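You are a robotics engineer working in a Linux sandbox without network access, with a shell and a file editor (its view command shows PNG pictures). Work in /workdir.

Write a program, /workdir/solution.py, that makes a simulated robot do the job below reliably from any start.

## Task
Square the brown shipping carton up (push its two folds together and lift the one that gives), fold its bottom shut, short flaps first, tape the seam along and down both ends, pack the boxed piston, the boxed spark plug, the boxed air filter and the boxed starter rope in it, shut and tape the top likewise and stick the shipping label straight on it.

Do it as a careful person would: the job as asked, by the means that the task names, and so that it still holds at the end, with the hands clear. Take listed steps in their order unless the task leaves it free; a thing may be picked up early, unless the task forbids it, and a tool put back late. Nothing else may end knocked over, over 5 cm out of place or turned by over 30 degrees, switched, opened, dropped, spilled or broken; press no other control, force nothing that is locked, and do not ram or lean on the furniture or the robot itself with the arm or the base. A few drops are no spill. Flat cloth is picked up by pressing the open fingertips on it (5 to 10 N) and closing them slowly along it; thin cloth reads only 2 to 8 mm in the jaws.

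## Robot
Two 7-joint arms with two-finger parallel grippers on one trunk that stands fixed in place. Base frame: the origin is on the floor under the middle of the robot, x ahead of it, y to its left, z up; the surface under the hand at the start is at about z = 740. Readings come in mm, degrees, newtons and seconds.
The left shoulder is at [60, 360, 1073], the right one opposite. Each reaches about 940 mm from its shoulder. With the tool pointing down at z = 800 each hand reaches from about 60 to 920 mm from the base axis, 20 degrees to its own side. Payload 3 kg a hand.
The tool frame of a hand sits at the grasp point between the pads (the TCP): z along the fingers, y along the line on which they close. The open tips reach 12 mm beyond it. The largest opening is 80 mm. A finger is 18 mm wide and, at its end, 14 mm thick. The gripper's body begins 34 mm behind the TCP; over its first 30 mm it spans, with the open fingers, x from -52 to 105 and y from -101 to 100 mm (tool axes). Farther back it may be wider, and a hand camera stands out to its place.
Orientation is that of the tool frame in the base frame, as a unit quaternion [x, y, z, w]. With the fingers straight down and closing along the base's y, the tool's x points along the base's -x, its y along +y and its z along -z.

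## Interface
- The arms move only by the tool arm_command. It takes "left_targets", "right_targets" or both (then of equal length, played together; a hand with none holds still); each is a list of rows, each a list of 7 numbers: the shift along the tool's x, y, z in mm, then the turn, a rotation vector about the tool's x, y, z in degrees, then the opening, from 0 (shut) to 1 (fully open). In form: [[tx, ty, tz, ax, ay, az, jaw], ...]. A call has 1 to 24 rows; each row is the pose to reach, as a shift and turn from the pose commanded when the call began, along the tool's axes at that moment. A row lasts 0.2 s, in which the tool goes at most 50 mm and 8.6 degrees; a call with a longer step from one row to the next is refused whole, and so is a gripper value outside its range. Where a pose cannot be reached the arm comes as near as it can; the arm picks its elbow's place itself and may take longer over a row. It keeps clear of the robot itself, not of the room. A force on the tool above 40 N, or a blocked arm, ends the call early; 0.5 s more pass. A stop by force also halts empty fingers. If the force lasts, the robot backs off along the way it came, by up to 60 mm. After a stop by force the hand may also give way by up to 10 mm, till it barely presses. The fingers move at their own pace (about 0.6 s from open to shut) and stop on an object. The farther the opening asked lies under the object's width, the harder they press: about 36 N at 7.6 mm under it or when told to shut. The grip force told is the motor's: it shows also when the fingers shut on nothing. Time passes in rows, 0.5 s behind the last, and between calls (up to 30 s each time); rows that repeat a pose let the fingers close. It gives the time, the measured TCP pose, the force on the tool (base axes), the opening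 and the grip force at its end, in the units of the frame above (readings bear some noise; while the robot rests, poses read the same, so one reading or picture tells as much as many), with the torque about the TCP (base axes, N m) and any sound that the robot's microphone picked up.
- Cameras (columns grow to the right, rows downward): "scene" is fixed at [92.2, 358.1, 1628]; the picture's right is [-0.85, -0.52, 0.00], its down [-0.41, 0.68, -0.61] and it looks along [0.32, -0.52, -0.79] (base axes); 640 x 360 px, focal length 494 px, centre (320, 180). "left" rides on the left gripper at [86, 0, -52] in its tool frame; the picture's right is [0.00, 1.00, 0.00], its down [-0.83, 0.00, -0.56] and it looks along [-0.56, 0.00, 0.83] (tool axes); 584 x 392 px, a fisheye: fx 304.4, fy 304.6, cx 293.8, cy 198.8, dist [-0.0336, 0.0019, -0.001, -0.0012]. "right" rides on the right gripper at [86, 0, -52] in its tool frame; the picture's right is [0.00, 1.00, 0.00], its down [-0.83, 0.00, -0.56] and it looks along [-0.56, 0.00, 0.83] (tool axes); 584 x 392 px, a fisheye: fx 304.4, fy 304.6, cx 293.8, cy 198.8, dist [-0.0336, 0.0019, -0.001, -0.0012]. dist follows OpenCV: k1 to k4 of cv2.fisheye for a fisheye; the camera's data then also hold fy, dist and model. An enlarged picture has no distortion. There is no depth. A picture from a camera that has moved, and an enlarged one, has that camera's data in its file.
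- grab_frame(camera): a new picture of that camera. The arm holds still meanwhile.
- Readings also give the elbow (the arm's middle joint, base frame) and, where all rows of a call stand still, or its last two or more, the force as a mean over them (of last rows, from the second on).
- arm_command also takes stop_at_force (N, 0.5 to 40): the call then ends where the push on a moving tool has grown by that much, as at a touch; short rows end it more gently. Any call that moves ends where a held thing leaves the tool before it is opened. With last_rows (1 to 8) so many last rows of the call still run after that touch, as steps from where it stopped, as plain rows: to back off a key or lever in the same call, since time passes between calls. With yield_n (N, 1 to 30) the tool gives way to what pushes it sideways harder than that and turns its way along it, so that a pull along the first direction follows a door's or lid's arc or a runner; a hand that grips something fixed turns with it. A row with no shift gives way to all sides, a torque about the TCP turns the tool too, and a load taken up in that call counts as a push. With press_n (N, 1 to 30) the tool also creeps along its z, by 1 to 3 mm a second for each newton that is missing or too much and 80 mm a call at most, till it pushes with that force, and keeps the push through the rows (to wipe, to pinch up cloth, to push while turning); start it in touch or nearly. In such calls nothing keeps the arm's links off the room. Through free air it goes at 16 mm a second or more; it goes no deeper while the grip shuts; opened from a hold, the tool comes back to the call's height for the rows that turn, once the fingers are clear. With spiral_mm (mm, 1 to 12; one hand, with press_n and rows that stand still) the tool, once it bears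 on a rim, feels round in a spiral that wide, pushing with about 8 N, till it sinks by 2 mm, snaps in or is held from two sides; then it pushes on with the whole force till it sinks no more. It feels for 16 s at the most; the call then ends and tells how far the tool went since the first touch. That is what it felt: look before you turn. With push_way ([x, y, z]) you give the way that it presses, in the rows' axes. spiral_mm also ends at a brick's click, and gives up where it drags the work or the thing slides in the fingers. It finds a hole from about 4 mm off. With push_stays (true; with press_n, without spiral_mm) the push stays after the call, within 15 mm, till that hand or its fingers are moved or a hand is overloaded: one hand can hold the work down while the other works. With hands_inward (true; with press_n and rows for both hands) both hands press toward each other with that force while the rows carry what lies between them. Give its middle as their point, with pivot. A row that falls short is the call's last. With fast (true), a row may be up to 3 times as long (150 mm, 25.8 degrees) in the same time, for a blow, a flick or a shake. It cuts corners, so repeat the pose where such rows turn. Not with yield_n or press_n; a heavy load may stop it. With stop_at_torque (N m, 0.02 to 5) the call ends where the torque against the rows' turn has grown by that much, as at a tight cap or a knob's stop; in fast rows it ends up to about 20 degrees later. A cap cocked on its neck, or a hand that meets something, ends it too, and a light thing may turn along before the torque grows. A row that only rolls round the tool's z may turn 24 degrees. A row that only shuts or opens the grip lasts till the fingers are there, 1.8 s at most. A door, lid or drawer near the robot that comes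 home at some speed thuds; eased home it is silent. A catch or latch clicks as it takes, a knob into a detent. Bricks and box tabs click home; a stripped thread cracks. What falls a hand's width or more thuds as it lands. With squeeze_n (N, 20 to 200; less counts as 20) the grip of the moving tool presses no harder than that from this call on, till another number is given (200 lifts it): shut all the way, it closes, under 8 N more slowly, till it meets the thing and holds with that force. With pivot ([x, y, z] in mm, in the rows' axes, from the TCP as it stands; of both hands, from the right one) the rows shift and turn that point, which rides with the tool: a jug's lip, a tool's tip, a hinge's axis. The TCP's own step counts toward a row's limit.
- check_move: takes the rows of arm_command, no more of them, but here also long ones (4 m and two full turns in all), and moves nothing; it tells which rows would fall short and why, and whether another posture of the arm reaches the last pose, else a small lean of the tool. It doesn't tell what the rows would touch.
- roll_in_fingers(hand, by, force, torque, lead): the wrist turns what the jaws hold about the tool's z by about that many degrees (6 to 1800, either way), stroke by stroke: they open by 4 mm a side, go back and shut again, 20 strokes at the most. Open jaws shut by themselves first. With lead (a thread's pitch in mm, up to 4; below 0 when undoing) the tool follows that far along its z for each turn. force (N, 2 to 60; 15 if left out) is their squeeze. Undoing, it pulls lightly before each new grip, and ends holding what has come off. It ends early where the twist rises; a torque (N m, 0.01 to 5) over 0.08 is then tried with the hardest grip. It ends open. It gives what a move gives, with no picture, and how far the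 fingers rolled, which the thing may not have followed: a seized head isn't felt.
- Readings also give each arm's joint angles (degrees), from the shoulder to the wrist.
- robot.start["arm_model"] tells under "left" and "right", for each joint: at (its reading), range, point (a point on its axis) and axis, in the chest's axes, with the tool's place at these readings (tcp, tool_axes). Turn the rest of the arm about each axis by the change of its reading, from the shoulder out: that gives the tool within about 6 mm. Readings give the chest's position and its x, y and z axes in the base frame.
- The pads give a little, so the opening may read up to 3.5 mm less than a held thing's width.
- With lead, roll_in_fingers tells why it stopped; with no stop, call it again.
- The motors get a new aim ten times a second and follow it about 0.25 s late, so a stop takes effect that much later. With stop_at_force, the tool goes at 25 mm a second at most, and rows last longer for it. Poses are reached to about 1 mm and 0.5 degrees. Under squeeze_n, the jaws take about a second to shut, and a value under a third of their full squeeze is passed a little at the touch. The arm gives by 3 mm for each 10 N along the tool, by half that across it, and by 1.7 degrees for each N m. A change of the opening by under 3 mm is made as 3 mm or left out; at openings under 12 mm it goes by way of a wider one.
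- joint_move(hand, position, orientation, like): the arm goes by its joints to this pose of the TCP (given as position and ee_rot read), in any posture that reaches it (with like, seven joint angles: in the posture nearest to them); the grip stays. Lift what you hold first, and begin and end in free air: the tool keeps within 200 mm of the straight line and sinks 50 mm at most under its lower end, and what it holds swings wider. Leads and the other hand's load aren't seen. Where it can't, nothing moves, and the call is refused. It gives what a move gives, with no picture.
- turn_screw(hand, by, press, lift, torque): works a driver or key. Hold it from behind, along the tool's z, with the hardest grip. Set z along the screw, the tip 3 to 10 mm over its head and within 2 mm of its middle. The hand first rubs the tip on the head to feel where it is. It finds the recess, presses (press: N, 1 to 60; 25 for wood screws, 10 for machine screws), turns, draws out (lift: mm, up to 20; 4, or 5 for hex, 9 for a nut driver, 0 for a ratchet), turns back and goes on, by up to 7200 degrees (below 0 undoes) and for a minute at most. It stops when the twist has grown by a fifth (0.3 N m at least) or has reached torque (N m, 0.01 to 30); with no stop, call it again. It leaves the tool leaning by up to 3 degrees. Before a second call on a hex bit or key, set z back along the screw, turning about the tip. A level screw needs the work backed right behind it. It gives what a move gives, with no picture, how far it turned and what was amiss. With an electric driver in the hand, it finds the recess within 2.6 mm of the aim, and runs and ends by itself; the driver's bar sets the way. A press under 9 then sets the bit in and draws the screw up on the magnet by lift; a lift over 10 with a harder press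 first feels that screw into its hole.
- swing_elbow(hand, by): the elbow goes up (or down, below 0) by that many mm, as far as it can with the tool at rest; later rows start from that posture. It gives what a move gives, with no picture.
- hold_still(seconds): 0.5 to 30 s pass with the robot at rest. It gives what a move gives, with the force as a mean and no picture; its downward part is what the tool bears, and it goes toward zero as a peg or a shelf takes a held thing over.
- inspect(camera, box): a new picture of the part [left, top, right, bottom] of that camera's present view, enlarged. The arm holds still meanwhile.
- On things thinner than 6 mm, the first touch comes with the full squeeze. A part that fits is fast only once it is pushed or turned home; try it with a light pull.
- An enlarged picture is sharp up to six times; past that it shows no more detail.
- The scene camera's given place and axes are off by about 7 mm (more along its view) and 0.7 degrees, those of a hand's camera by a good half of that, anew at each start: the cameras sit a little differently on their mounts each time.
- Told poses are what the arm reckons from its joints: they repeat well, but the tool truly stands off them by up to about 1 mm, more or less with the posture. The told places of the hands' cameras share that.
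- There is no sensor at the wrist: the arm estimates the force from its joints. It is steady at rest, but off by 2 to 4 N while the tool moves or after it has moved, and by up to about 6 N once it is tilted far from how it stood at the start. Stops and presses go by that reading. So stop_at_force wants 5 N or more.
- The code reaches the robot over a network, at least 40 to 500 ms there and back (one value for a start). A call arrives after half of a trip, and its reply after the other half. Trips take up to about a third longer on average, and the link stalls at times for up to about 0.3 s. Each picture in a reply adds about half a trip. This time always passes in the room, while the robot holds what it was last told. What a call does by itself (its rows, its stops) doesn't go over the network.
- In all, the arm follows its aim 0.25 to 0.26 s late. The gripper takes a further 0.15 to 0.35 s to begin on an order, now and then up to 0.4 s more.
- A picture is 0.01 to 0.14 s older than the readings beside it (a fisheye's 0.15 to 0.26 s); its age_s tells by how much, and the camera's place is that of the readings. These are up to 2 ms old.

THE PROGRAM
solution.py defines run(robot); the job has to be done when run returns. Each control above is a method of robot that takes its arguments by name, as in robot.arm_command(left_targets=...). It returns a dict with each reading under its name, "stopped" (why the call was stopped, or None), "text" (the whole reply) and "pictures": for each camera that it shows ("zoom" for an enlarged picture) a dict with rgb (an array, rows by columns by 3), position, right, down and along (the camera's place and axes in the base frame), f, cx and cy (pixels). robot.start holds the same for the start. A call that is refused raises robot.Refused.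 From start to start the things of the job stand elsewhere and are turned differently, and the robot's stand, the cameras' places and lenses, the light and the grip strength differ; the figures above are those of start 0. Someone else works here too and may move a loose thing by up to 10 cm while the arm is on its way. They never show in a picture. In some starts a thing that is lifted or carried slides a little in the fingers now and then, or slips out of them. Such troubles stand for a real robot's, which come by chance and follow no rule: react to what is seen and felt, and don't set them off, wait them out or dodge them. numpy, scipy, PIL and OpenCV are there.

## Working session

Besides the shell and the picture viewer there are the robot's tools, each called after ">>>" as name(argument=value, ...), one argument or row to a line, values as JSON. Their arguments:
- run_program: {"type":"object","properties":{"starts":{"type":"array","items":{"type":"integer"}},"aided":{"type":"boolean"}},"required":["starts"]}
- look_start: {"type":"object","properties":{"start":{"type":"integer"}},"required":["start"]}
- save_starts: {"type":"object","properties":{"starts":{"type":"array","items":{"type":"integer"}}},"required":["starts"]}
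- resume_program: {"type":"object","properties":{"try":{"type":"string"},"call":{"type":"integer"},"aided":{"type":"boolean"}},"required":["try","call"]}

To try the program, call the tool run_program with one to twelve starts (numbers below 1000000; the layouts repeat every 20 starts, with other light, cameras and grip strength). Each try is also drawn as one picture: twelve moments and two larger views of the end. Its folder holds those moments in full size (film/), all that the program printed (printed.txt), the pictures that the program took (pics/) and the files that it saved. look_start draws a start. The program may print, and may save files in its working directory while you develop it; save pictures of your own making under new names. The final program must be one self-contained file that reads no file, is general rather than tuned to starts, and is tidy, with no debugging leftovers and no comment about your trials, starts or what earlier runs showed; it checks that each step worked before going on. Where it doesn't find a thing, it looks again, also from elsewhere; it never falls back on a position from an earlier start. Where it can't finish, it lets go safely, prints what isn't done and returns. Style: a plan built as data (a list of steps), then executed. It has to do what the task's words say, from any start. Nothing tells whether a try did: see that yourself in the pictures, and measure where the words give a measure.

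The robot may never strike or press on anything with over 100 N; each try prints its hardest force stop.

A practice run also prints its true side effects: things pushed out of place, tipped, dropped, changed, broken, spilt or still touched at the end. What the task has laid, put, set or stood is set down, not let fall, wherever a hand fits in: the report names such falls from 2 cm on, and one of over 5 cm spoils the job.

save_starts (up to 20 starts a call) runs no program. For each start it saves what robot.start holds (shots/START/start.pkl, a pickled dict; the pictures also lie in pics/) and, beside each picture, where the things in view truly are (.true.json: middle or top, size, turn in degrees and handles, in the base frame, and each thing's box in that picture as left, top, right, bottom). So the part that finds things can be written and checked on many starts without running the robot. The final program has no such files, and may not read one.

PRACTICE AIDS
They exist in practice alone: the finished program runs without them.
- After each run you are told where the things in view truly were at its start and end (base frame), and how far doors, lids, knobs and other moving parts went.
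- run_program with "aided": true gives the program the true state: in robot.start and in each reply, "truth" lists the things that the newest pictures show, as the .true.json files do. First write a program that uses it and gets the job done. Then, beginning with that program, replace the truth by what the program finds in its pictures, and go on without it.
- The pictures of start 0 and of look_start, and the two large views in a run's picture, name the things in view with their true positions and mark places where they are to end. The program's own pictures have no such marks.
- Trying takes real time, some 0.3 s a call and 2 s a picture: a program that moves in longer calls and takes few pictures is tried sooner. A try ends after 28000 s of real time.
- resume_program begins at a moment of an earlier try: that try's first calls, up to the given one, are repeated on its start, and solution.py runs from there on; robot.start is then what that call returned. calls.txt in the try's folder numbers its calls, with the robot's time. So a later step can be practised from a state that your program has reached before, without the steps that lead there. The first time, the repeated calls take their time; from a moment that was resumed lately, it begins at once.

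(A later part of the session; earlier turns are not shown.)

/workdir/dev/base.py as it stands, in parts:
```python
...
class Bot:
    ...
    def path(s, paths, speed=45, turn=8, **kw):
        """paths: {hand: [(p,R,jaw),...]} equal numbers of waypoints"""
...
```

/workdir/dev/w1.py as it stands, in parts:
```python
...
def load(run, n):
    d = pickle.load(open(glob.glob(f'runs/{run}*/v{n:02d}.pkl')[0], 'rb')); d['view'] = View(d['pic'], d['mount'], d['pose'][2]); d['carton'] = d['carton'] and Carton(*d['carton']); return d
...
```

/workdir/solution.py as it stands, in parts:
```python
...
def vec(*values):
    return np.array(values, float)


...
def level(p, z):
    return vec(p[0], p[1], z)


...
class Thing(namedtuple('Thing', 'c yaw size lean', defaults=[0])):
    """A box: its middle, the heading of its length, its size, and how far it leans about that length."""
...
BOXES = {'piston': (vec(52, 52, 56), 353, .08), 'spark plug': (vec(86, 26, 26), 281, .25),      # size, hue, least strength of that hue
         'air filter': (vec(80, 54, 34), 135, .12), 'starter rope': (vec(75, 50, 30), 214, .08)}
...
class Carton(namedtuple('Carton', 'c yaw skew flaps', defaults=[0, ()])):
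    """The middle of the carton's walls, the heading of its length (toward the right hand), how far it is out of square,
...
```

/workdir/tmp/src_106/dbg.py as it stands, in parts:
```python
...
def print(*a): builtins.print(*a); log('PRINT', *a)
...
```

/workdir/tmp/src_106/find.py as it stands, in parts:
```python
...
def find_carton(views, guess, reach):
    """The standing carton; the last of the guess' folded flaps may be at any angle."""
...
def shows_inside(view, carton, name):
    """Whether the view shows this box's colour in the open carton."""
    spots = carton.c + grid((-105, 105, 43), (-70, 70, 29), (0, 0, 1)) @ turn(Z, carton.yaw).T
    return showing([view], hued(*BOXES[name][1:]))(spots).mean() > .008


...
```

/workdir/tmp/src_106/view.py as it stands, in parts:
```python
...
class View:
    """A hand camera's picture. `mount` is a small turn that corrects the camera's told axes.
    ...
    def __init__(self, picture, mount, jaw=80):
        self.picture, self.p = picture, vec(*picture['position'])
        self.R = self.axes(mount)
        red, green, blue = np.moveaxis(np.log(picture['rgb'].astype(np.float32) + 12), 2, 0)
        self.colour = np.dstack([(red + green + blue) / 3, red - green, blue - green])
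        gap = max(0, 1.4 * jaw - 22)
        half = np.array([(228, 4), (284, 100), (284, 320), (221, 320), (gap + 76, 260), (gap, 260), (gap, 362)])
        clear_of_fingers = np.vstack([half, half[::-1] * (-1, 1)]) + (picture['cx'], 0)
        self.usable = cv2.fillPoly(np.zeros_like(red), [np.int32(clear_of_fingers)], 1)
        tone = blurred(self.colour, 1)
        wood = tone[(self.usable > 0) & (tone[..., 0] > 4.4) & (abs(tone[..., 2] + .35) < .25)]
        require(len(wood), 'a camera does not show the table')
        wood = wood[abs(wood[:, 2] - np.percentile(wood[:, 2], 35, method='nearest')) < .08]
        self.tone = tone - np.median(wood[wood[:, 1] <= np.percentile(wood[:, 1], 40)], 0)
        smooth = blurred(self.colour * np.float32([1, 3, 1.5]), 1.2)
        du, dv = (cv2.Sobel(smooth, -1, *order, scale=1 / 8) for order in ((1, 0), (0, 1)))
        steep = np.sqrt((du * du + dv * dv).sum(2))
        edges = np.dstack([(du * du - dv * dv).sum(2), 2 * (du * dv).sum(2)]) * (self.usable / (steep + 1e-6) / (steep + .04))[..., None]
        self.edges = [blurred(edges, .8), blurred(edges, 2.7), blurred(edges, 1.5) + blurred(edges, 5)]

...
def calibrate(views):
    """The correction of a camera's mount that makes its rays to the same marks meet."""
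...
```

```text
truly, at the start (base frame, mm): brown shipping carton middle [543.0, 16.0, 742.0], turned -73.0 degrees; boxed piston middle [728.0, 46.0, 768.0], turned 156.0 degrees; brown shipping carton inside top [500.0, 3.0, 828.0], turned -73.0 degrees; boxed spark plug middle [396.0, 196.0, 753.0], turned -42.0 degrees; boxed air filter middle [530.0, 336.0, 757.0], turned -47.0 degrees; boxed starter rope middle [552.0, 210.0, 755.0], turned -86.0 degrees; shipping label middle [665.0, 265.0, 815.0], turned -100.0 degrees; brown shipping carton back wall middle [592.0, -147.0, 752.0], turned to 178.0 degrees (shut 90.0, open 0.0); brown shipping carton back bottom flap middle [502.0, -174.0, 752.0], turned to 0.0 degrees (shut 90.0, open 0.0); brown shipping carton back top flap middle [682.0, -120.0, 752.0], turned to 0.0 degrees (shut 90.0, open 0.0); brown shipping carton front bottom flap middle [453.0, -12.0, 742.0], turned to 0.0 degrees (shut 90.0, open 0.0); brown shipping carton left wall middle [532.0, 49.0, 749.0], turned to 2.0 degrees (shut 90.0, open 0.0); brown shipping carton left bottom flap middle [446.0, 23.0, 749.0], turned to 0.0 degrees (shut 90.0, open 0.0); brown shipping carton front top flap middle [632.0, 43.0, 742.0], turned to 0.0 degrees (shut 90.0, open 0.0); brown shipping carton left top flap middle [618.0, 75.0, 749.0], turned to 0.0 degrees (shut 90.0, open 0.0); label feeder middle [691.0, 260.0, 777.0], turned -100.0 degrees
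truly, at the end (base frame, mm): brown shipping carton middle [579.0, -210.0, 792.0], turned -124.0 degrees; shipping label middle [470.0, -142.0, 845.0], turned 146.0 degrees; red tape gun middle [547.0, -406.0, 769.0], turned 2.0 degrees; brown shipping carton right top flap middle [460.0, -229.0, 839.0], turned to 89.9 degrees (shut 90.0, open 0.0); brown shipping carton right wall middle [437.0, -266.0, 792.0], turned to 87.8 degrees (shut 90.0, open 0.0); label feeder middle [691.0, 260.0, 777.0], turned -100.0 degrees
truly, parts that move: brown shipping carton back wall turns from 90 (shut) to 0 (open) degrees: 178 at the start, 45 to 178 on the way, 92.2 at the end; brown shipping carton back bottom flap turns from 90 (shut) to 0 (open) degrees: 0 at the start, -0.9 to 90.3 on the way, 90 at the end; brown shipping carton back top flap turns from 90 (shut) to 0 (open) degrees: 0 at the start, -3.3 to 90.3 on the way, 90.2 at the end; brown shipping carton front bottom flap turns from 90 (shut) to 0 (open) degrees: 0 at the start, -1.7 to 90.3 on the way, 90 at the end; brown shipping carton left wall turns from 90 (shut) to 0 (open) degrees: 2 at the start, 2 to 135 on the way, 87.8 at the end; brown shipping carton left bottom flap turns from 90 (shut) to 0 (open) degrees: 0 at the start, -0.1 to 155.4 on the way, 89.7 at the end; brown shipping carton front top flap turns from 90 (shut) to 0 (open) degrees: 0 at the start, -2.8 to 90.3 on the way, 90.2 at the end; brown shipping carton left top flap turns from 90 (shut) to 0 (open) degrees: 0 at the start, -0.5 to 154.8 on the way, 90.8 at the end
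Trying to pack the air filter: stopped in row 6 (left hand): the held thing left the tool; the commanded pose is now the measured one.
Trying to pack the air filter: the air filter is not in the carton.
Trying to pack the air filter: stopped in row 7 (left hand): the held thing left the tool; the commanded pose is now the measured one.
Trying to pack the air filter: the air filter is not in the carton.
Trying to pack the air filter: stopped in row 5 (left hand): the held thing left the tool; the commanded pose is now the measured one.
Trying to pack the air filter: the air filter is not in the carton.
Trying to pack the starter rope: stopped (left hand): the held thing left the tool; the commanded pose is now the measured one.
Trying to pack the starter rope: the starter rope is not in the carton.
The carton is packed, taped and labelled.

start 1102: the program ran to its end; ended at 1337 s after 567 calls; force stops 0; side effects: none; picture: runs/106_start1102/film.png
truly, at the start (base frame, mm): brown shipping carton middle [400.0, -113.0, 742.0], turned -81.0 degrees; boxed piston middle [337.0, 72.0, 768.0], turned -147.0 degrees; brown shipping carton inside top [356.0, -120.0, 828.0], turned -81.0 degrees; boxed spark plug middle [286.0, 224.0, 753.0], turned -74.0 degrees; boxed air filter middle [413.0, 319.0, 757.0], turned -176.0 degrees; boxed starter rope middle [450.0, 114.0, 755.0], turned 18.0 degrees; shipping label middle [567.0, 167.0, 815.0], turned -97.0 degrees; brown shipping carton back top flap middle [519.0, -266.0, 752.0], turned to 0.0 degrees (shut 90.0, open 0.0); brown shipping carton front top flap middle [492.0, -98.0, 742.0], turned to 0.0 degrees (shut 90.0, open 0.0); brown shipping carton back wall middle [426.0,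 -280.0, 752.0], turned to 178.0 degrees (shut 90.0, open 0.0); label feeder middle [593.0, 164.0, 777.0], turned -97.0 degrees; brown shipping carton left top flap middle [483.0, -64.0, 749.0], turned to 0.0 degrees (shut 90.0, open 0.0); brown shipping carton left wall middle [394.0, -78.0, 749.0], turned to 2.0 degrees (shut 90.0, open 0.0); brown shipping carton back bottom flap middle [334.0, -295.0, 752.0], turned to 0.0 degrees (shut 90.0, open 0.0); carton leaflet middle [759.0, -203.0, 873.0], turned -102.0 degrees; brown shipping carton front bottom flap middle [307.0, -127.0, 742.0], turned to 0.0 degrees (shut 90.0, open 0.0)
truly, at the end (base frame, mm): brown shipping carton middle [534.0, -228.0, 792.0], turned -114.0 degrees; shipping label middle [415.0, -179.0, 845.0], turned 156.0 degrees; red tape gun middle [447.0, -509.0, 769.0], turned 2.0 degrees; brown shipping carton right top flap middle [420.0, -267.0, 838.0], turned to 91.4 degrees (shut 90.0, open 0.0); brown shipping carton right wall middle [404.0, -307.0, 792.0], turned to 87.8 degrees (shut 90.0, open 0.0); label feeder middle [593.0, 164.0, 777.0], turned -97.0 degrees; brown shipping carton front top flap middle [495.0, -210.0, 843.0], turned to 90.2 degrees (shut 90.0, open 0.0); brown shipping carton back top flap middle [412.0, -180.0, 843.0], turned to 90.3 degrees (shut 90.0, open 0.0)
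truly, parts that move: brown shipping carton back top flap turns from 90 (shut) to 0 (open) degrees: 0 at the start, -2.6 to 90.3 on the way, 90.3 at the end; brown shipping carton front top flap turns from 90 (shut) to 0 (open) degrees: 0 at the start, -1.6 to 90.4 on the way, 90.2 at the end; brown shipping carton back wall turns from 90 (shut) to 0 (open) degrees: 178 at the start, 45 to 178 on the way, 92.2 at the end; brown shipping carton left top flap turns from 90 (shut) to 0 (open) degrees: 0 at the start, -0.2 to 156.3 on the way, 92.7 at the end; brown shipping carton left wall turns from 90 (shut) to 0 (open) degrees: 2 at the start, 2 to 135 on the way, 87.8 at the end; brown shipping carton back bottom flap turns from 90 (shut) to 0 (open) degrees: 0 at the start, -1.5 to 90.3 on the way, 90 at the end; brown shipping carton front bottom flap turns from 90 (shut) to 0 (open) degrees: 0 at the start, -1.5 to 90.3 on the way, 90 at the end; brown shipping carton right top flap turns from 90 (shut) to 0 (open) degrees: -0 at the start, -0 to 155.9 on the way, 91.4 at the end
Trying to pack the starter rope: stopped in row 5 (left hand): the held thing left the tool; the commanded pose is now the measured one.
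Trying to pack the starter rope: the starter rope is not in the carton.
The carton is packed, taped and labelled.

start 1107: the program ran to its end; ended at 1154 s after 541 calls; force stops 0; side effects: none; picture: runs/106_start1107/film.png
truly, at the start (base frame, mm): brown shipping carton middle [630.0, -45.0, 742.0], turned -90.0 degrees; boxed piston middle [482.0, 267.0, 768.0], turned -86.0 degrees; brown shipping carton inside top [585.0, -45.0, 828.0], turned -90.0 degrees; boxed spark plug middle [600.0, 364.0, 753.0], turned -82.0 degrees; boxed air filter middle [566.0, 221.0, 757.0], turned -174.0 degrees; boxed starter rope middle [736.0, 314.0, 755.0], turned 76.0 degrees; shipping label middle [770.0, 200.0, 815.0], turned -90.0 degrees; brown shipping carton back wall middle [630.0, -215.0, 752.0], turned to 178.0 degrees (shut 90.0, open 0.0); brown shipping carton back bottom flap middle [536.0, -215.0, 752.0], turned to 0.0 degrees (shut 90.0, open 0.0); brown shipping carton back top flap middle [724.0, -215.0, 752.0], turned to 0.0 degrees (shut 90.0, open 0.0); brown shipping carton front bottom flap middle [536.0, -45.0, 742.0], turned to 0.0 degrees (shut 90.0, open 0.0); brown shipping carton left wall middle [630.0, -10.0, 749.0], turned to 2.0 degrees (shut 90.0, open 0.0); brown shipping carton left bottom flap middle [540.0, -10.0, 749.0], turned to 0.0 degrees (shut 90.0, open 0.0); brown shipping carton front top flap middle [724.0, -45.0, 742.0], turned to 0.0 degrees (shut 90.0, open 0.0); red tape gun middle [644.0, -456.0, 769.0], turned 2.0 degrees; brown shipping carton left top flap middle [720.0, -10.0, 749.0], turned to 0.0 degrees (shut 90.0, open 0.0)
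truly, at the end (base frame, mm): brown shipping carton middle [595.0, -237.0, 792.0], turned -128.0 degrees; shipping label middle [488.0, -163.0, 845.0], turned 146.0 degrees; brown shipping carton right top flap middle [475.0, -248.0, 839.0], turned to 90.2 degrees (shut 90.0, open 0.0); brown shipping carton right wall middle [450.0, -283.0, 792.0], turned to 87.8 degrees (shut 90.0, open 0.0); brown shipping carton front top flap middle [561.0, -211.0, 843.0], turned to 90.2 degrees (shut 90.0, open 0.0); red tape gun middle [652.0, -460.0, 769.0], turned 1.0 degrees
truly, parts that move: brown shipping carton back wall turns from 90 (shut) to 0 (open) degrees: 178 at the start, 45 to 178 on the way, 92.2 at the end; brown shipping carton back bottom flap turns from 90 (shut) to 0 (open) degrees: 0 at the start, -1.5 to 90.3 on the way, 90 at the end; brown shipping carton back top flap turns from 90 (shut) to 0 (open) degrees: 0 at the start, -3.4 to 90.3 on the way, 90.2 at the end; brown shipping carton front bottom flap turns from 90 (shut) to 0 (open) degrees: 0 at the start, -1.5 to 90.3 on the way, 90 at the end; brown shipping carton left wall turns from 90 (shut) to 0 (open) degrees: 2 at the start, 2 to 135 on the way, 87.8 at the end; brown shipping carton left bottom flap turns from 90 (shut) to 0 (open) degrees: 0 at the start, -0.1 to 155.5 on the way, 89.7 at the end; brown shipping carton front top flap turns from 90 (shut) to 0 (open) degrees: 0 at the start, -2.8 to 90.3 on the way, 90.2 at the end; brown shipping carton left top flap turns from 90 (shut) to 0 (open) degrees: 0 at the start, -0.2 to 154.3 on the way, 90.3 at the end
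The carton is packed, taped and labelled.
```

View /workdir/runs/106_start1119/film.png

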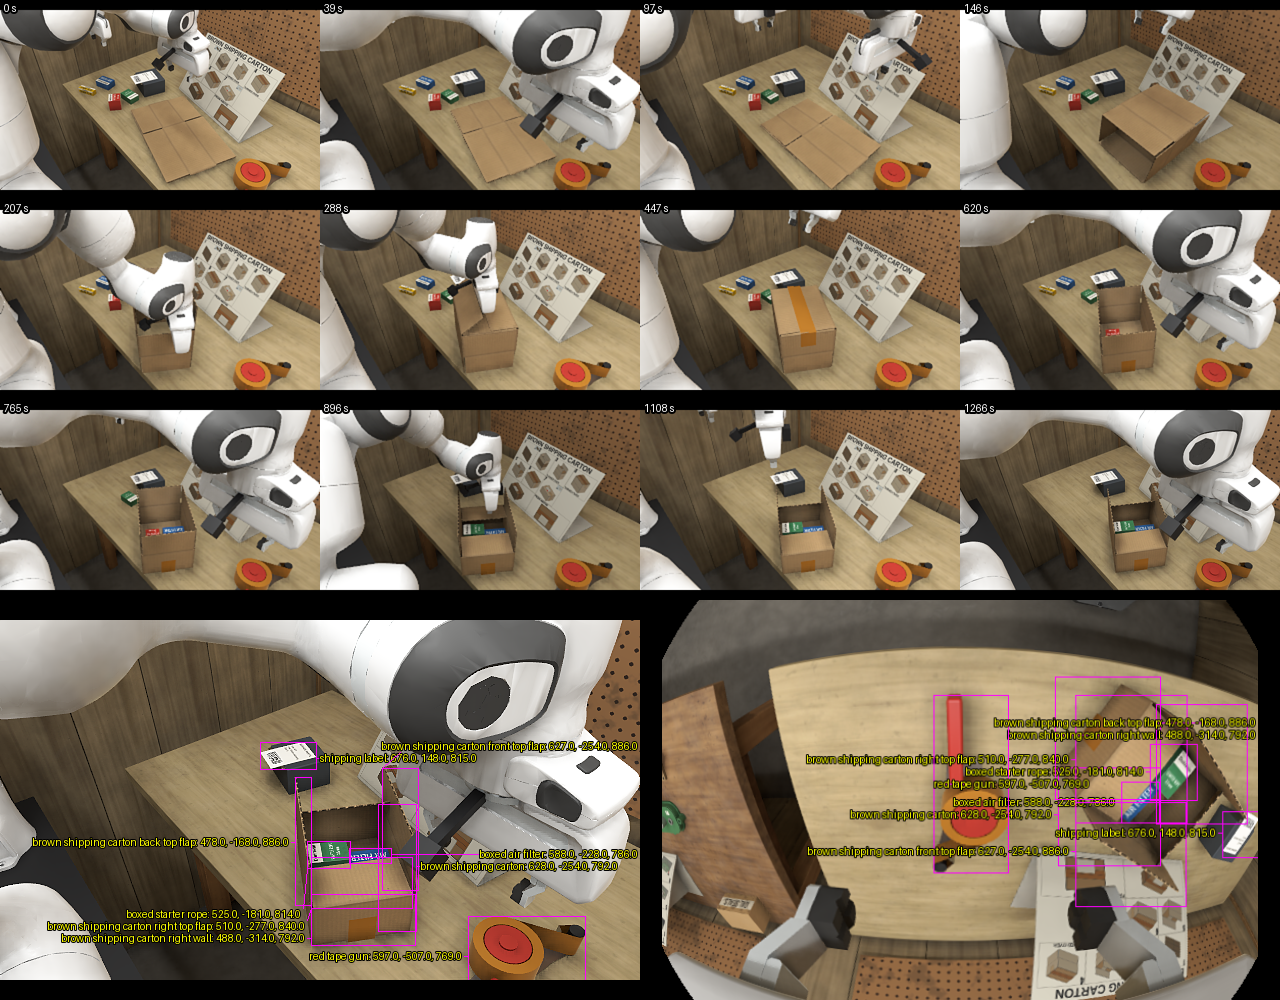

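```bash
cd /workdir; sed -n '/^class Flap/,/^def rolling/p' src/skills.py; sed -n '/def tip_flap/,/def see_boxes/p' src/skills.py; ls runs/106_start1119/pics/*.png | tail -18 | xargs -n1 basename | tr '\n' ' '; grep -n "grab_frame" runs/106_start1119/calls.txt | tail -14 | cut -d: -f2 | tr '\n' ';'
```

```text
class Flap(namedtuple('Flap', 'hinge inward R')):
    """A point of a flap's hinge, the way it folds, and how the hand is turned that works on it."""

    @classmethod
    def of(cls, carton, index):
        k, R = (1, -1, -1, 1)[index], tool_axes(-Z, -carton.across)
        if index > 1:
            return cls(carton.c + k * WIDTH / 2 * carton.across + WALL / 2 * Z, -k * carton.across, R)
        hinge = carton.c + k * LENGTH / 2 * carton.along + 23 * heading(carton.yaw + 90 + carton.skew) + (WALL / 2 - 4) * Z
        return cls(hinge, -k * carton.along, R)

    def point(self, angle, reach, off):
        return self.hinge + reach * (Z * cos(angle) + self.inward * sin(angle)) + off * (Z * sin(angle) - self.inward * cos(angle))

    def on_edge(self, angle, lift=0):
        edge = self.point(angle, FLAP, BOARD / 2) + BOARD / 2 * sin(angle) * Z
        return Pose(edge - 7 * self.inward * sin(angle) ** 8 + (TIP + lift) * Z, self.R, 0)

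    def leading(self, angle, reach=48, off=0):
        return Pose(self.point(angle, reach, BOARD + off) - self.inward * (28 + TIP_Y * np.clip((95 - angle) / 10, 0, 1)) + TIP * Z, self.R, 56)

    def pinched(self, jaw):
        return Pose(self.hinge + self.inward * (jaw / 2 - BOARD) + (TIP - 41) * Z, self.R, jaw)


def rolling(carton, along, height, lean=0):
    def tip_flap(self, flap, angle, final, dwell):
        """Sets the shut fingertips on the edge of a flap that stands at this angle, leads it inward along its arc and holds it there."""
        hands, on_edge = self.hands, flap.on_edge
        hands.go('right', on_edge(angle, 25), speed=35)
        hands.trim('right')
        hands.go('right', on_edge(angle, 5), speed=8)
        require(hands.go('right', on_edge(angle, -7), touch=5) or angle > 10, 'the fingers missed the edge of a flap')
        felt = np.clip(hands.aim['right'].p[2] - on_edge(angle).p[2], -3, 3)
        hands.go('right', *[on_edge(at, felt + lift) for at, lift in ((0, -4), (5, -5), (10, -5), (20, -3.5), (30, -1)) if at >= angle], speed=5)
        hands.go('right', *[on_edge(at) for at in np.linspace(40, final, 5)], speed=8)
        hands.wait(dwell)
        hands.go('right', *[on_edge(at, 5) for at in (70, 55, 40)], on_edge(40, 45), speed=18)

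    def crease_flap(self, flap, dwell):
        """Leads a half folded short flap into the carton and pinches it against its wall, so that it springs back to level."""
        hands, first, opened = self.hands, flap.leading(35, off=8), flap.pinched(56).by(-4 * flap.inward)
        hands.go('right', first.at(hands.aim['right'].p[2]), first, speed=20)
        hands.go('right', *[flap.leading(angle) for angle in (45, 60, 75, 85, 95, 110, 125)], flap.leading(138, 50), speed=7, loose=True)
        hands.go('right', *[flap.pinched(jaw) for jaw in (40, 40, 30, 30, 23, 23, 23)], speed=6, loose=True)
        hands.wait(dwell)
        hands.go('right', *[opened] * 3, opened.by(45 * Z), speed=12, loose=True)
        hands.shift('right', 110 * Z, speed=30)

    def fold(self, z, index):
        """Folds a flap; the longer it is held, the less it springs back."""
        carton = self.berthed(find_carton, z)
        flap, angle = Flap.of(carton, index), (*carton.flaps, 0)[index]
        self.carton = carton._replace(flaps=(*carton.flaps[:index], 52))
        first, last = flap.on_edge(angle) if angle < 30 else flap.leading(35), flap.pinched(40) if index < 2 else flap.on_edge(90)
        self.hands.ready('right', [first.at(HIGH), first, flap.on_edge(80), last, last.at(HIGH)])
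        if angle < 30:
            self.tip_flap(flap, angle, *((80, .5) if index < 2 else (91, 7)))
        if index < 2:
            self.crease_flap(flap, 2.5 if z == UPRIGHT else .5)
        self.lift('right')

    def check_folded(self, z, index):
        angle = (*self.see_carton(find_carton, z).flaps, 0)[index]
        require(angle > (70 if index < 2 else 30), f'the flap stands at {angle:.0f} degrees')

    # ------------------------------------------------------------ packing

    def see_boxes(self, name):
472_right.png 490_right.png 503_right.png 507_right.png 522_right.png 537_right.png 541_right.png 555_right.png 570_right.png 574_right.png 588_right.png 603_right.png 607_right.png 622_right.png 636_right.png 640_right.png 655_right.png 669_right.png 468 971.3 s grab_frame;482 996.0 s grab_frame;486 1003.7 s grab_frame;500 1037.0 s grab_frame;514 1063.5 s grab_frame;518 1070.7 s grab_frame;532 1103.1 s grab_frame;546 1129.4 s grab_frame;550 1138.1 s grab_frame;564 1170.3 s grab_frame;578 1197.2 s grab_frame;582 1205.4 s grab_frame;596 1237.0 s grab_frame;610 1262.2 s grab_frame;
```

```bash
cd /workdir; ls runs/106_start1119/pics/*.png | tail -24 | head -12 | xargs -n1 basename | tr '\n' ' '; python3 - <<'E'
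from PIL import Image, ImageDraw
import glob
fs = sorted(glob.glob('/workdir/runs/106_start1119/pics/*right.png'))
i = [k for k,f in enumerate(fs) if '472_' in f][0]
fs = fs[i-2:i+6]
W = Image.new('RGB', (4*380, 2*380))
for k,f in enumerate(fs):
    im = Image.open(f).convert('RGB').crop((180, 70, 410, 300)).resize((380,380), Image.LANCZOS); ImageDraw.Draw(im).text((3,3), f.split('/')[-1], fill='yellow'); W.paste(im, (k%4*380, k//4*380))
W.save('/workdir/tmp/a.png')
E
sed -n '425,500p' runs/106_start1119/calls.txt | awk '{printf "%s %s %s; ", $1,$2,substr($4,1,4)}'
```

```text
400_right.png 405_left.png 416_left.png 428_left.png 432_left.png 452_right.png 472_right.png 490_right.png 503_right.png 507_right.png 522_right.png 537_right.png 425 881.5 arm_; 426 884.0 arm_; 427 885.1 hold; 428 887.5 arm_; 429 889.8 arm_; 430 893.7 arm_; 431 895.9 arm_; 432 898.7 arm_; 433 900.5 arm_; 434 903.2 arm_; 435 906.0 join; 436 907.0 hold; 437 907.1 grab; 438 909.5 arm_; 439 911.1 arm_; 440 912.3 arm_; 441 913.6 arm_; 442 916.5 arm_; 443 917.6 arm_; 444 919.6 arm_; 445 921.2 arm_; 446 922.9 arm_; 447 926.0 arm_; 448 929.0 arm_; 449 930.1 hold; 450 930.2 grab; 451 934.5 arm_; 452 936.7 arm_; 453 937.8 hold; 454 937.9 grab; 455 942.9 join; 456 944.6 arm_; 457 948.4 arm_; 458 951.5 arm_; 459 953.9 arm_; 460 955.9 arm_; 461 957.8 arm_; 462 959.0 arm_; 463 960.6 arm_; 464 963.9 arm_; 465 967.7 arm_; 466 970.1 arm_; 467 971.2 hold; 468 971.3 grab; 469 975.7 join; 470 977.3 arm_; 471 978.9 arm_; 472 980.1 arm_; 473 981.3 arm_; 474 984.0 arm_; 475 985.2 arm_; 476 987.2 arm_; 477 988.8 arm_; 478 990.4 arm_; 479 992.6 arm_; 480 994.8 arm_; 481 995.9 hold; 482 996.0 grab; 483 999.5 arm_; 484 1002.5 arm_; 485 1003.6 hold; 486 1003.7 grab; 487 1008.6 join; 488 1010.4 arm_; 489 1014.2 arm_; 490 1017.4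 arm_; 491 1018.9 arm_; 492 1020.9 arm_; 493 1022.9 arm_; 494 1024.1 arm_; 495 1025.7 arm_; 496 1029.7 arm_; 497 1033.5 arm_; 498 1035.9 arm_; 499 1037.0 hold; 500 1037.0 grab; 
```

View /workdir/tmp/a.png

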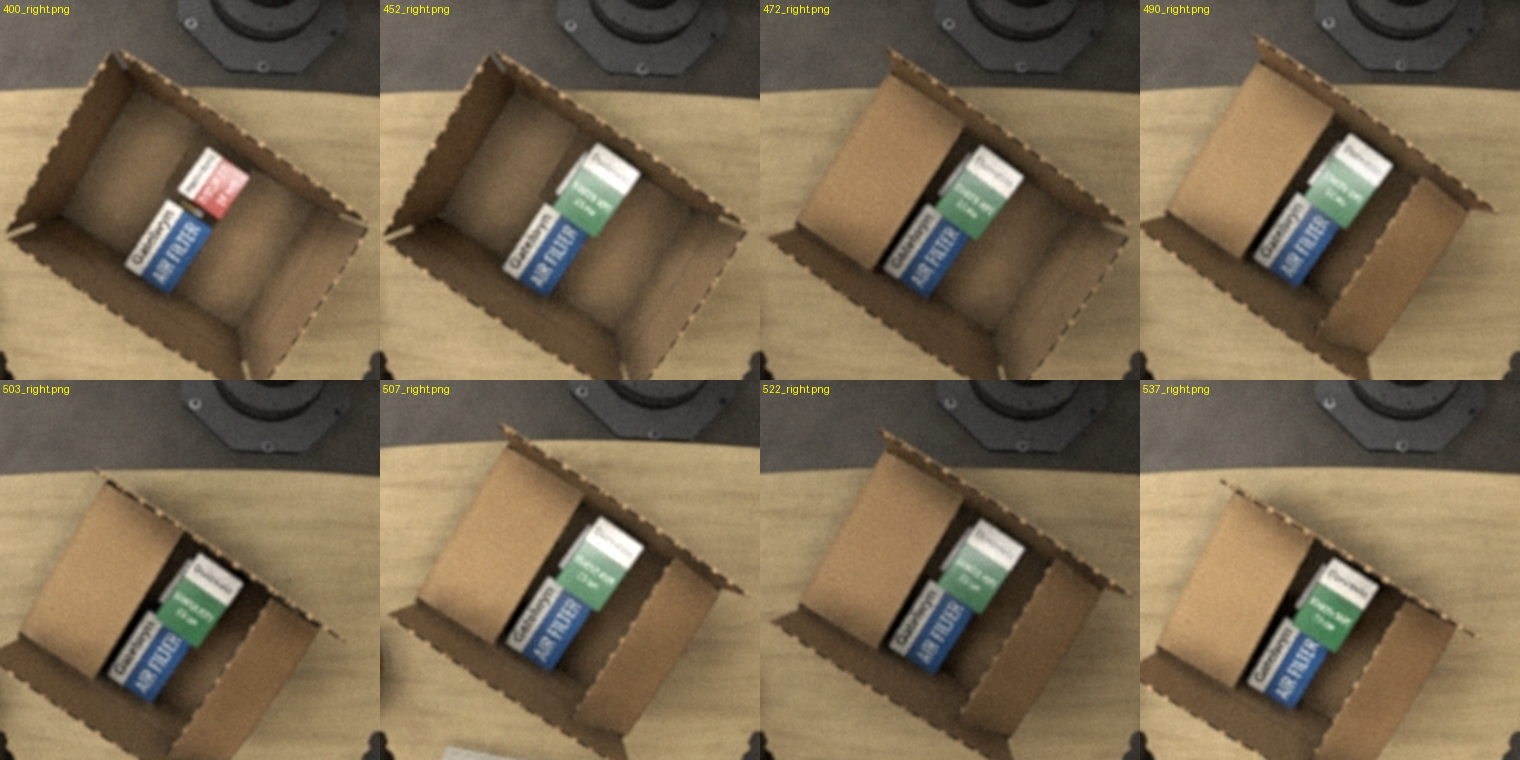

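```bash
cd /workdir; grep -n "^BOXES" -A5 src/*.py | cut -c1-190; grep -n "^LENGTH\|^FLAP\|^TIP\|^BOARD\|^WALL" src/*.py | cut -c1-160; sed -n '/    def pack/,/# -------.* taping/p' src/skills.py; sed -n '/^def find_carton/,/^def find_folded/p' src/find.py; sed -n '/^def carton_model/,/^def /p;/^def carton_sketch/,/^def /p' src/view.py src/find.py; grep -n "^def " src/view.py src/find.py | cut -c1-110
```

```text
src/core.py:148:BOXES = {'piston': (vec(52, 52, 56), 353, .08), 'spark plug': (vec(86, 26, 26), 281, .25),      # size, hue, least strength of that hue
src/core.py-149-         'air filter': (vec(80, 54, 34), 135, .12), 'starter rope': (vec(75, 50, 30), 214, .08)}
src/core.py-150-LABEL, FEEDER, LEAFLET = vec(76, 114, 0), vec(120, 118, 75), vec(420, 4, 296)
src/core.py-151-HUB, ROLLER, HANDLE_WIDTH = vec(73, 28.5, 0), vec(177, -32, 0), 21.0      # of the tape gun, from the place where it is gripped
src/core.py-152-
src/core.py-153-
src/core.py:18:TIP, TIP_X, TIP_Y = 12.4, 8.7, 13.5     # a fingertip's reach past the TCP, half width and thickness
src/core.py:146:LENGTH, WIDTH, WALL, FLAP, BOARD = 240.0, 170.0, 102.0, 85.0, 3.5       # the carton, between its hinges
    def pack(self, name):
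        """Sets a box on the lower of two stacks in the carton's middle, where the short flaps pass them."""
        hands, carton = self.hands, self.berthed(find_carton, UPRIGHT)
        obstacles = self.see_boxes(name)
        for _ in range(3):
            if not any(grips(self.things[name], obstacles)):
                self.draw_clear(name, obstacles)
                obstacles = self.see_boxes(name)
        side = min(self.stacks, key=self.stacks.get)
        floor = Pose(level(carton.c + 28 * side * carton.across, TABLE + BOARD + self.stacks[side]), tool_axes(-Z, -side * carton.across), 0)
        _, grip, width, hang = self.easiest(grip._replace(merit=grip.merit - grip.pose.gap(floor)[1] / 200)
                                            for grip in grips(self.things[name], obstacles))
        way, place = way_down(grip), floor.by(hang * Z)
        hands.ready('left', way)
        self.grasp('left', way, name, partial(find_box, name))
        self.pick_up('left', width)
        hands.ready('left', [place.at(CARRY), place])
        hands.go('left', place.by(175 * Z), speed=20)
        hands.trim('left')
        hands.go('left', place.by(110 * Z), speed=8)
        hands.go('left', place.by(35 * Z), speed=12)
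        hands.go('left', place.at(max(place.p[2] - 3, TABLE + 35)), touch=6)
        require(abs(hands.pose('left').jaw - width) < 6, f'the {name} is no longer in the hand')
        hands.set_jaw('left', width + 18)
        self.release('left')
        self.stacks[side] += self.things.pop(name).size[2]
        hands.shift('left', 30 * Z, speed=8)
        hands.go('left', hands.aim['left'].at(CARRY), speed=20)
        self.lift('left')

    def check_packed(self, name):
        """Sees the box in the carton, unless the hand has felt it come to rest there."""
        carton = self.see_carton(find_carton, UPRIGHT)
        require(name not in self.things or shows_inside(self.eyes.views['right'], carton, name), f'the {name} is not in the carton')
        self.things.pop(name, None)

    # ------------------------------------------------------------ taping
def find_carton(views, guess, reach):
    """The standing carton; the last of the guess' folded flaps may be at any angle."""
    def attempt(middles, spans):
        return fit(views, partial(carton_shape, guess.c[2]), [*guess.c[:2], guess.yaw, 0, *middles], [reach, reach, 4 + reach / 5, 8, *spans], brown, SOFT)

    earlier = guess.flaps[:-1]
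    options = [attempt(earlier, [12] * len(earlier))]
    if guess.flaps:
        options.append(attempt([*earlier, 62], [12] * len(earlier) + [52]))
    best = max(options)
    return moved_to(guess, best.values)._replace(skew=best.values[3], flaps=tuple(best.values[4:])) if best.edges > .2 and best.paint > .7 else None


def find_shut_carton(views, guess, reach):
    best = fit(views, lambda *values: carton_shape(guess.c[2], *values, 90, 90, 90, 90), [*guess.c[:2], guess.yaw, 0], [reach, reach, 4 + reach / 5, 5], brown, SOFT)
    return moved_to(guess, best.values)._replace(skew=best.values[3]) if best.edges > .13 and best.paint > .7 else None


def find_folded_carton(views, guess, reach):
src/view.py:8:def looking(eye, target, down):
src/view.py:16:def blurred(image, sigma):
src/view.py:20:def sample(image, u, v):
src/view.py:25:def floor_plan(x, y, z, step):
src/view.py:97:def calibrate(views):
src/view.py:131:def ramp(values, low, high):
src/view.py:135:def tint(view):
src/view.py:140:def hued(hue, least):
src/view.py:147:def wooden(view):
src/view.py:151:def not_wooden(view):
src/view.py:155:def brown(view):
src/view.py:159:def white(view):
src/view.py:163:def shaded(view):
src/view.py:167:def grey(view):
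src/view.py:171:def dark(view):
src/view.py:175:def showing(views, paint):
src/view.py:185:def densest(views, region, z, *paints):
src/view.py:195:def placed(parts, x, y, yaw):
src/view.py:201:def borders(panels):
src/view.py:206:def tube_shape(x, y, yaw, skew):
src/view.py:220:def carton_shape(z, x, y, yaw, skew, *flaps):
src/view.py:234:def box_shape(box, x, y, yaw):
src/view.py:242:def gun_shape(lean, x, y, yaw):
src/view.py:252:def edge_match(views, shape, spread):
src/view.py:265:def paint_match(shown, panels):
src/view.py:272:def best_of(score, middle, span, trials, rounds):
src/view.py:284:def fit(views, shape, middle, span, paint=None, spread=SHARP):
src/find.py:4:def around(guess, reach):
src/find.py:8:def moved_to(thing, values):
src/find.py:12:def find_tube(views, guess, reach):
src/find.py:22:def find_carton(views, guess, reach):
src/find.py:35:def find_shut_carton(views, guess, reach):
src/find.py:40:def find_folded_carton(views, guess, reach):
src/find.py:45:def find_standing_gun(views, guess, reach):
src/find.py:53:def find_gun(views, guess, reach):
src/find.py:65:def find_box(name, views, guess, reach):
src/find.py:79:def find_label(views, guess, reach):
src/find.py:92:def find_leaflet(views, guess, reach):
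src/find.py:97:def taped_share(view, start, run, across):
src/find.py:105:def gapes(view, carton):
src/find.py:111:def shows_inside(view, carton, name):
src/find.py:117:def find_table_edge(views):
```

```bash
cd /workdir; sed -n '/^def carton_shape/,/^def gun_shape/p;/^def edge_match/,$p' src/view.py; sed -n '/^def find_box/,/^def find_label/p' src/find.py; sed -n '/^def grips/,/^def drags/p' src/skills.py; cat > tmp/off.py <<'E'
import json, numpy as np, sys, glob
from PIL import Image
sys.path.insert(0, '/workdir')
import solution as s
np.set_printoptions(precision=1, suppress=True, linewidth=200)
def pic(f):
    d = json.load(open(f[:-4] + '.json')); d['rgb'] = np.array(Image.open(f).convert('RGB')); return d
def pics(run, side): return sorted(glob.glob(f'/workdir/runs/{run}/pics/*_{side}.png'))
def mount(run, side): return s.calibrate([s.View(pic(f), np.zeros(3)) for f in pics(run, side)[1:5]])
def view(run, n, m, side='right'): return s.View(pic(f'/workdir/runs/{run}/pics/{n}_{side}.png'), m)
E
python3 - <<'E'
exec(open('/workdir/tmp/off.py').read())
R='106_start1119'; m = mount(R,'right')
g = s.Carton(s.vec(515,-190,s.UPRIGHT), 238)
c = s.find_carton([view(R,452,m)], g, 30); print(c)
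for name, z in (('starter rope', 743.5+56+15), ('air filter', 743.5+26+17)):
    size = s.BOXES[name][0]
    from functools import partial
    f = s.fit([view(R,452,m)], partial(s.box_shape, s.Thing(s.level(c.c, z), 0, size)), [*(c.c + (28 if 'air' in name else -28) * c.across)[:2], c.yaw+90], [25,25,10])
    d = s.vec(*f.values[:2], 0) - s.level(c.c,0); print(name, f, d @ c.along, d @ c.across)
_fit = s.fit
def fit(*a): f = _fit(*a); print('   ', round(f.edges,3), round(f.paint,3), np.array(f.values)); return f
s.fit = fit
c = s.find_carton([view(R,472,m)], c._replace(flaps=(52,)), 30); print(c.flaps)
c = s.find_carton([view(R,490,m)], c._replace(flaps=(c.flaps[0], 52)), 30); print(c.flaps)
for a in (25,35,45,60,80,100): s.fit([view(R,490,m)], partial(s.carton_shape, c.c[2]), [*c.c[:2], c.yaw, 0, 88, a], [5,5,2,3,8,8], s.brown, s.SOFT)
E
```

```text
def carton_shape(z, x, y, yaw, skew, *flaps):
    """The standing carton with its walls' middle at z; flaps for which no angle is given stand up."""
    across = cos(skew)[:, None] * Y - sin(skew)[:, None] * X
    along, panels = X + 0 * across, []
    walls = [(k * along, LENGTH, WIDTH * across, z + WALL / 2 - 4) for k in (1, -1)] + [(k * across, WIDTH, LENGTH * along, z + WALL / 2) for k in (-1, 1)]
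    for (outward, span, side, hinge), angle in zip_longest(walls, flaps):
        middle, top = outward * span / 2 + hinge * Z, FLAP if angle is None else 0
        panels.append(np.broadcast_arrays(middle + outward * BOARD / 2 - side * .505 + top * Z, side * 1.01, (TABLE + BOARD - hinge - top) * Z))
        if angle is not None:
            s, c = sin(angle + 0 * x)[:, None], cos(angle + 0 * x)[:, None]
            panels.append(np.broadcast_arrays(middle + (outward * c + Z * s) * BOARD * (1 + s) / 2 - side * .49, side * .98, FLAP * (Z * c - outward * s)))
    return placed(np.transpose(panels, (2, 0, 1, 3)), x, y, yaw)


def box_shape(box, x, y, yaw):
    """A box's top and sides; of a sheet only its face."""
    a, b, c = (turn(X, box.lean) * box.size).T
    top = box.c[2] * Z + (c - a - b) / 2
    panels = [[top, a, b], [top, a, -c], [top, b, -c], [top + b, a, -c], [top + a, b, -c]]
    return placed(np.array([part for part in panels if min(np.linalg.norm(part[1:], axis=1)) > 5][:5 if box.size.min() > 5 else 1]), x, y, yaw)


def gun_shape(lean, x, y, yaw):
def edge_match(views, shape, spread):
    """How well the views bear out each hypothesis' edges."""
    solid, k = shape.shape[2] == 3, np.linspace(.1, .9, 5)
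    starts, steps = np.moveaxis(borders(shape) if solid else shape, 2, 0)
    points = (starts[:, :, None] + steps[:, :, None] * k[:, None]).reshape(len(shape), -1, 3)
    total = seen = 0
    for view in views:
        weights = view.at(view.usable, points) * (view.sees(points, shape) if solid else 1)
        total += (view.support(points, np.repeat(steps, len(k), 1) / 50, spread) * weights).sum(1)
        seen += weights.sum(1)
    return total / (seen + points.shape[1] / 10)


def paint_match(shown, panels):
    """How much of each hypothesis' panels has the paint that is shown."""
    corner, a, b = np.moveaxis(panels[:, :, :, None], 2, 0)
    u, v = grid((.12, .88, 3), (.12, .88, 3)).T[..., None]
    return shown((corner + u * a + v * b).reshape(len(panels), -1, 3)).mean(1)


def best_of(score, middle, span, trials, rounds):
    """The values within middle +- span that score best."""
    crowd = middle + span * np.random.default_rng(0).uniform(-1, 1, (trials // 100, 100, len(span)))
    scores = np.concatenate([score(*batch.T) for batch in crowd])
    crowd = np.vstack([middle, np.vstack(crowd)[np.argsort(-scores)[:12 * len(span)]]])
    return differential_evolution(lambda values: -score(*values), np.c_[middle - span, middle + span], init=crowd, maxiter=rounds, seed=0,
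                                  strategy='randtobest1bin', recombination=.9, tol=1e-3, polish=False, vectorized=True, updating='deferred').x


Fit = namedtuple('Fit', 'score edges paint values')


def fit(views, shape, middle, span, paint=None, spread=SHARP):
    """The values (x, y, yaw, ...) within middle +- span for which the shape best matches the views."""
    shown, span = paint and showing(views, paint), vec(*span)

    def painted(form):
        return paint_match(shown, form) if paint else np.ones(len(form))

    def score(spread, *values):
        form = shape(*values)
        return edge_match(views, form, spread) + painted(form) / 2

    rough = best_of(partial(score, WIDE), vec(*middle), span, 3000, 10 * len(span))
    fine = best_of(partial(score, spread), rough, np.minimum(span, 5), 200, 8 * len(span))
    form = shape(*fine[:, None])
    return Fit(score(spread, *fine[:, None])[0], edge_match(views, form, spread)[0], painted(form)[0], fine)


def find_box(name, views, guess, reach):
    """One of the boxed parts, lying on any of its faces."""
    size, *colour = BOXES[name]
    if reach < 60:
        options, span = [guess], [reach, reach, 15]
    else:
        middle = densest(views, around(guess, reach), TABLE + 30, (hued(*colour), 14))
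        faces = {round(size[order[2]] / 10): size[order] for order in ([1, 2, 0], [0, 2, 1], [0, 1, 2])}
        options, span = [Thing(level(middle, TABLE + sides[2] / 2), 0, sides) for sides in faces.values()], [size.max() / 2 + 8] * 2 + [95]
    fits = [(fit(views, partial(box_shape, box), [*box.c[:2], box.yaw], span, not_wooden), box) for box in options]
    best, box = max(fits, key=lambda found: found[0].edges + .06 * (found[1].size[2] == size[2]))
    return moved_to(box, best.values) if best.edges > .3 and best.paint > .45 else None


def find_label(views, guess, reach):
def grips(box, obstacles):
    """The grips across a box that clear its neighbours, rolled if need be; the box then hangs that far below the TCP."""
    for quarter, roll, play in product(range(4), (0, -6, 6, -12, 12, -17, 17), (22, 14)):
        length, width = box.size[[quarter % 2, 1 - quarter % 2]]
        toward, jaw = heading(box.yaw + 90 * quarter), width + play
        point = box.c + np.clip(49 - length / 2, 0, length / 2 - 11) * toward
        height = max(box.size[2] - 6, 29, TIP + 5 + (jaw / 2 + TIP_Y) * abs(sin(roll)))
        pose = Pose(level(point, TABLE + height), turn(toward, roll) @ tool_axes(-Z, toward), jaw)
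        room = clearance(obstacles, hand_points(pose))
        if width < 62 and room > 6:
            yield Grip(min(room, 20) / 4 - abs(roll) / 4 + (play - 22) / 3, pose, width, height - width / 2 * abs(sin(roll)))


def drags(box, way, obstacles):
Carton(c=array([ 519.6, -188. ,  792. ]), yaw=np.float64(236.70234417883205), skew=np.float64(0.8428486339406271), flaps=())
starter rope Fit(score=np.float64(0.9933910071849823), edges=np.float32(0.493391), paint=np.float64(1.0), values=array([ 489.2, -160.4,  327. ])) -6.387900417476626 -40.493642943562854
air filter Fit(score=np.float64(1.0121926665306091), edges=np.float32(0.51219267), paint=np.float64(1.0), values=array([ 554.8, -210.8,  329.3])) -0.27779308367356453 41.95386390987269
    0.195 0.884 [ 524.7 -185.6  235.     0.1]
    0.279 0.973 [ 522.6 -187.9  234.3    3.3   97. ]
(np.float64(97.02307893565477),)
    0.258 0.908 [ 515.  -198.8  233.9    3.1   97.8]
    0.319 0.974 [ 514.2 -198.2  234.1    2.6   96.4  108.8]
(np.float64(96.37077886624918), np.float64(108.80448649238075))
    0.278 0.977 [ 514.5 -198.8  234.3    2.7   98.1   37.9]
    0.299 0.975 [ 514.6 -199.1  233.9    3.2   96.6   47.9]
    0.304 0.978 [ 514.9 -198.8  234.2    2.8   97.7   51.9]
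    0.304 0.977 [ 514.6 -198.7  234.2    2.9   97.7   51.7]
    0.314 0.979 [ 514.8 -198.2  233.6    3.7   97.2   90.7]
    0.319 0.973 [ 514.3 -198.3  234.4    2.1   95.3  107.7]
```

```bash
cd /workdir; cat > tmp/rope.py <<'E'
exec(open('/workdir/tmp/off.py').read())
from functools import partial
from multiprocessing import Pool
import os
def one(R):
    try:
        m = mount(R, 'right'); fs = pics(R, 'right'); out = []
        for f in fs[len(fs) // 2:]:
            p = pic(f); v = s.View(p, m)
            if abs(p['position'][2] - 1300) > 5: continue
            g = s.Carton(s.level(s.vec(*p['position']) + s.vec(50, 0, 0), s.UPRIGHT), 241)
            c = s.find_carton([v], g, 40)
            if c and s.shows_inside(v, c, 'starter rope'):
                for name, z, k in (('starter rope', 743.5+56+15, -1), ('air filter', 743.5+26+17, 1)):
                    t = s.fit([v], partial(s.box_shape, s.Thing(s.level(c.c, z), 0, s.BOXES[name][0])), [*(c.c + 38 * k * c.across)[:2], c.yaw+90], [20,20,15], s.not_wooden)
                    d = s.vec(*t.values[:2], 0) - s.level(c.c,0); out.append(f'{t.edges:.2f} {d @ c.along:5.1f} {d @ c.across:4.0f} {t.values[2]-c.yaw-90:4.1f}')
                return R[9:], f[-13:-10], f'sk{c.skew:.0f}', *out
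        return R, 'none'
    except Exception as e: return R, repr(e)
runs = [os.path.basename(d) for r in sys.argv[1:] for d in sorted(glob.glob(f'/workdir/runs/{r}_start*'))]
with Pool(os.cpu_count()) as P:
    for r in P.imap(one, runs): print(*r, sep=' | ')
E
nproc; time OMP_NUM_THREADS=1 python3 tmp/rope.py 101 103 106
```

```text
2
101_start902 | none
904 | 399 | sk2 | 0.60   1.6  -39 -0.3 | 0.53   0.4   39 -2.1
905 | 430 | sk2 | 0.61   0.1  -40 -0.4 | 0.48  -0.2   37 -0.6
907 | 398 | sk4 | 0.67   0.4  -35  0.7 | 0.54  -1.9   44 -1.8
908 | 421 | sk1 | 0.62   0.3  -41 -0.4 | 0.47   0.5   37  1.5
911 | 410 | sk1 | 0.62   1.0  -40  0.8 | 0.45   1.0   39  2.6
912 | 396 | sk3 | 0.55   1.1  -38  0.2 | 0.52  -1.2   41  3.7
913 | 398 | sk1 | 0.60   1.1  -38  0.7 | 0.58  -2.0   41 -1.0
915 | 397 | sk1 | 0.58   0.8  -39  2.1 | 0.51   0.4   38 -2.6
916 | 398 | sk0 | 0.57   0.2  -40 -3.2 | 0.46   2.2   35 -3.4
918 | 429 | sk0 | 0.59  -4.1  -35 -1.2 | 0.45  -3.0   37 -0.8
919 | 444 | sk1 | 0.36  -3.0  -25 -5.2 | 0.51  -1.6   40  2.1
1000 | 407 | sk1 | 0.61   2.5  -38  2.0 | 0.47   5.9   41  3.0
1001 | 414 | sk1 | 0.63   2.2  -39  1.2 | 0.52  -2.2   41  1.3
1002 | 402 | sk0 | 0.55  -3.6  -40 -0.3 | 0.49   4.5   41  1.5
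1003 | 419 | sk0 | 0.61  -0.5  -38  0.4 | 0.49  -1.3   41  2.0
1006 | 429 | sk1 | 0.62   1.7  -41  2.8 | 0.49   0.6   38 -0.7
1007 | 401 | sk1 | 0.61   4.3  -40  0.3 | 0.57   1.7   40 -2.1
1009 | 405 | sk0 | 0.64   4.2  -41 -1.1 | 0.53   3.0   37 -1.1
1010 | 392 | sk1 | 0.59   0.4  -40 -0.1 | 0.52  -0.6   36 -1.3
1011 | 423 | sk-0 | 0.61   0.8  -39  0.5 | 0.47   0.8   38 -1.5
1014 | 536 | sk-1 | 0.53   1.3  -13 -0.6 | 0.44   0.8   34 -0.8
1017 | 406 | sk1 | 0.61   1.2  -41 -1.2 | 0.50   1.3   35 -2.2
1022 | 431 | sk2 | 0.63  -5.8  -41 -0.2 | 0.50   1.9   41  2.3
1102 | 427 | sk1 | 0.60  -5.7  -39 -0.4 | 0.50   1.9   42  2.0
1104 | 396 | sk-0 | 0.59   2.9  -40  0.5 | 0.54   1.7   37 -2.5
1105 | 408 | sk1 | 0.62   0.2  -40  0.2 | 0.50  -0.4   38 -1.6
1107 | 399 | sk0 | 0.64   6.1  -43  0.0 | 0.51  -0.3   40  1.8
1108 | 405 | sk1 | 0.62  -0.2  -38 -0.4 | 0.49  -0.2   40  1.3
1111 | 502 | sk0 | 0.63  -0.2  -41  0.1 | 0.39 -10.3   41 -1.0
1112 | 425 | sk-2 | 0.61  -0.5  -39 -0.9 | 0.53   0.8   40  1.9
1113 | 457 | sk0 | 0.53   3.6  -15 -2.3 | 0.41   5.2   36  0.9
1115 | 411 | sk1 | 0.54  -0.5  -40  1.2 | 0.53   2.0   41  1.8
1116 | 405 | sk1 | 0.61  -1.3  -40 -2.7 | 0.51   0.3   40 -2.7
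1118 | 419 | sk-0 | 0.47  -0.1  -12 -3.1 | 0.50   1.9   40  2.1
1119 | 452 | sk1 | 0.48  -6.8  -39  0.2 | 0.51  -0.9   42  2.9
real	1m2.011s
user	1m57.130s
sys	0m3.667s
```

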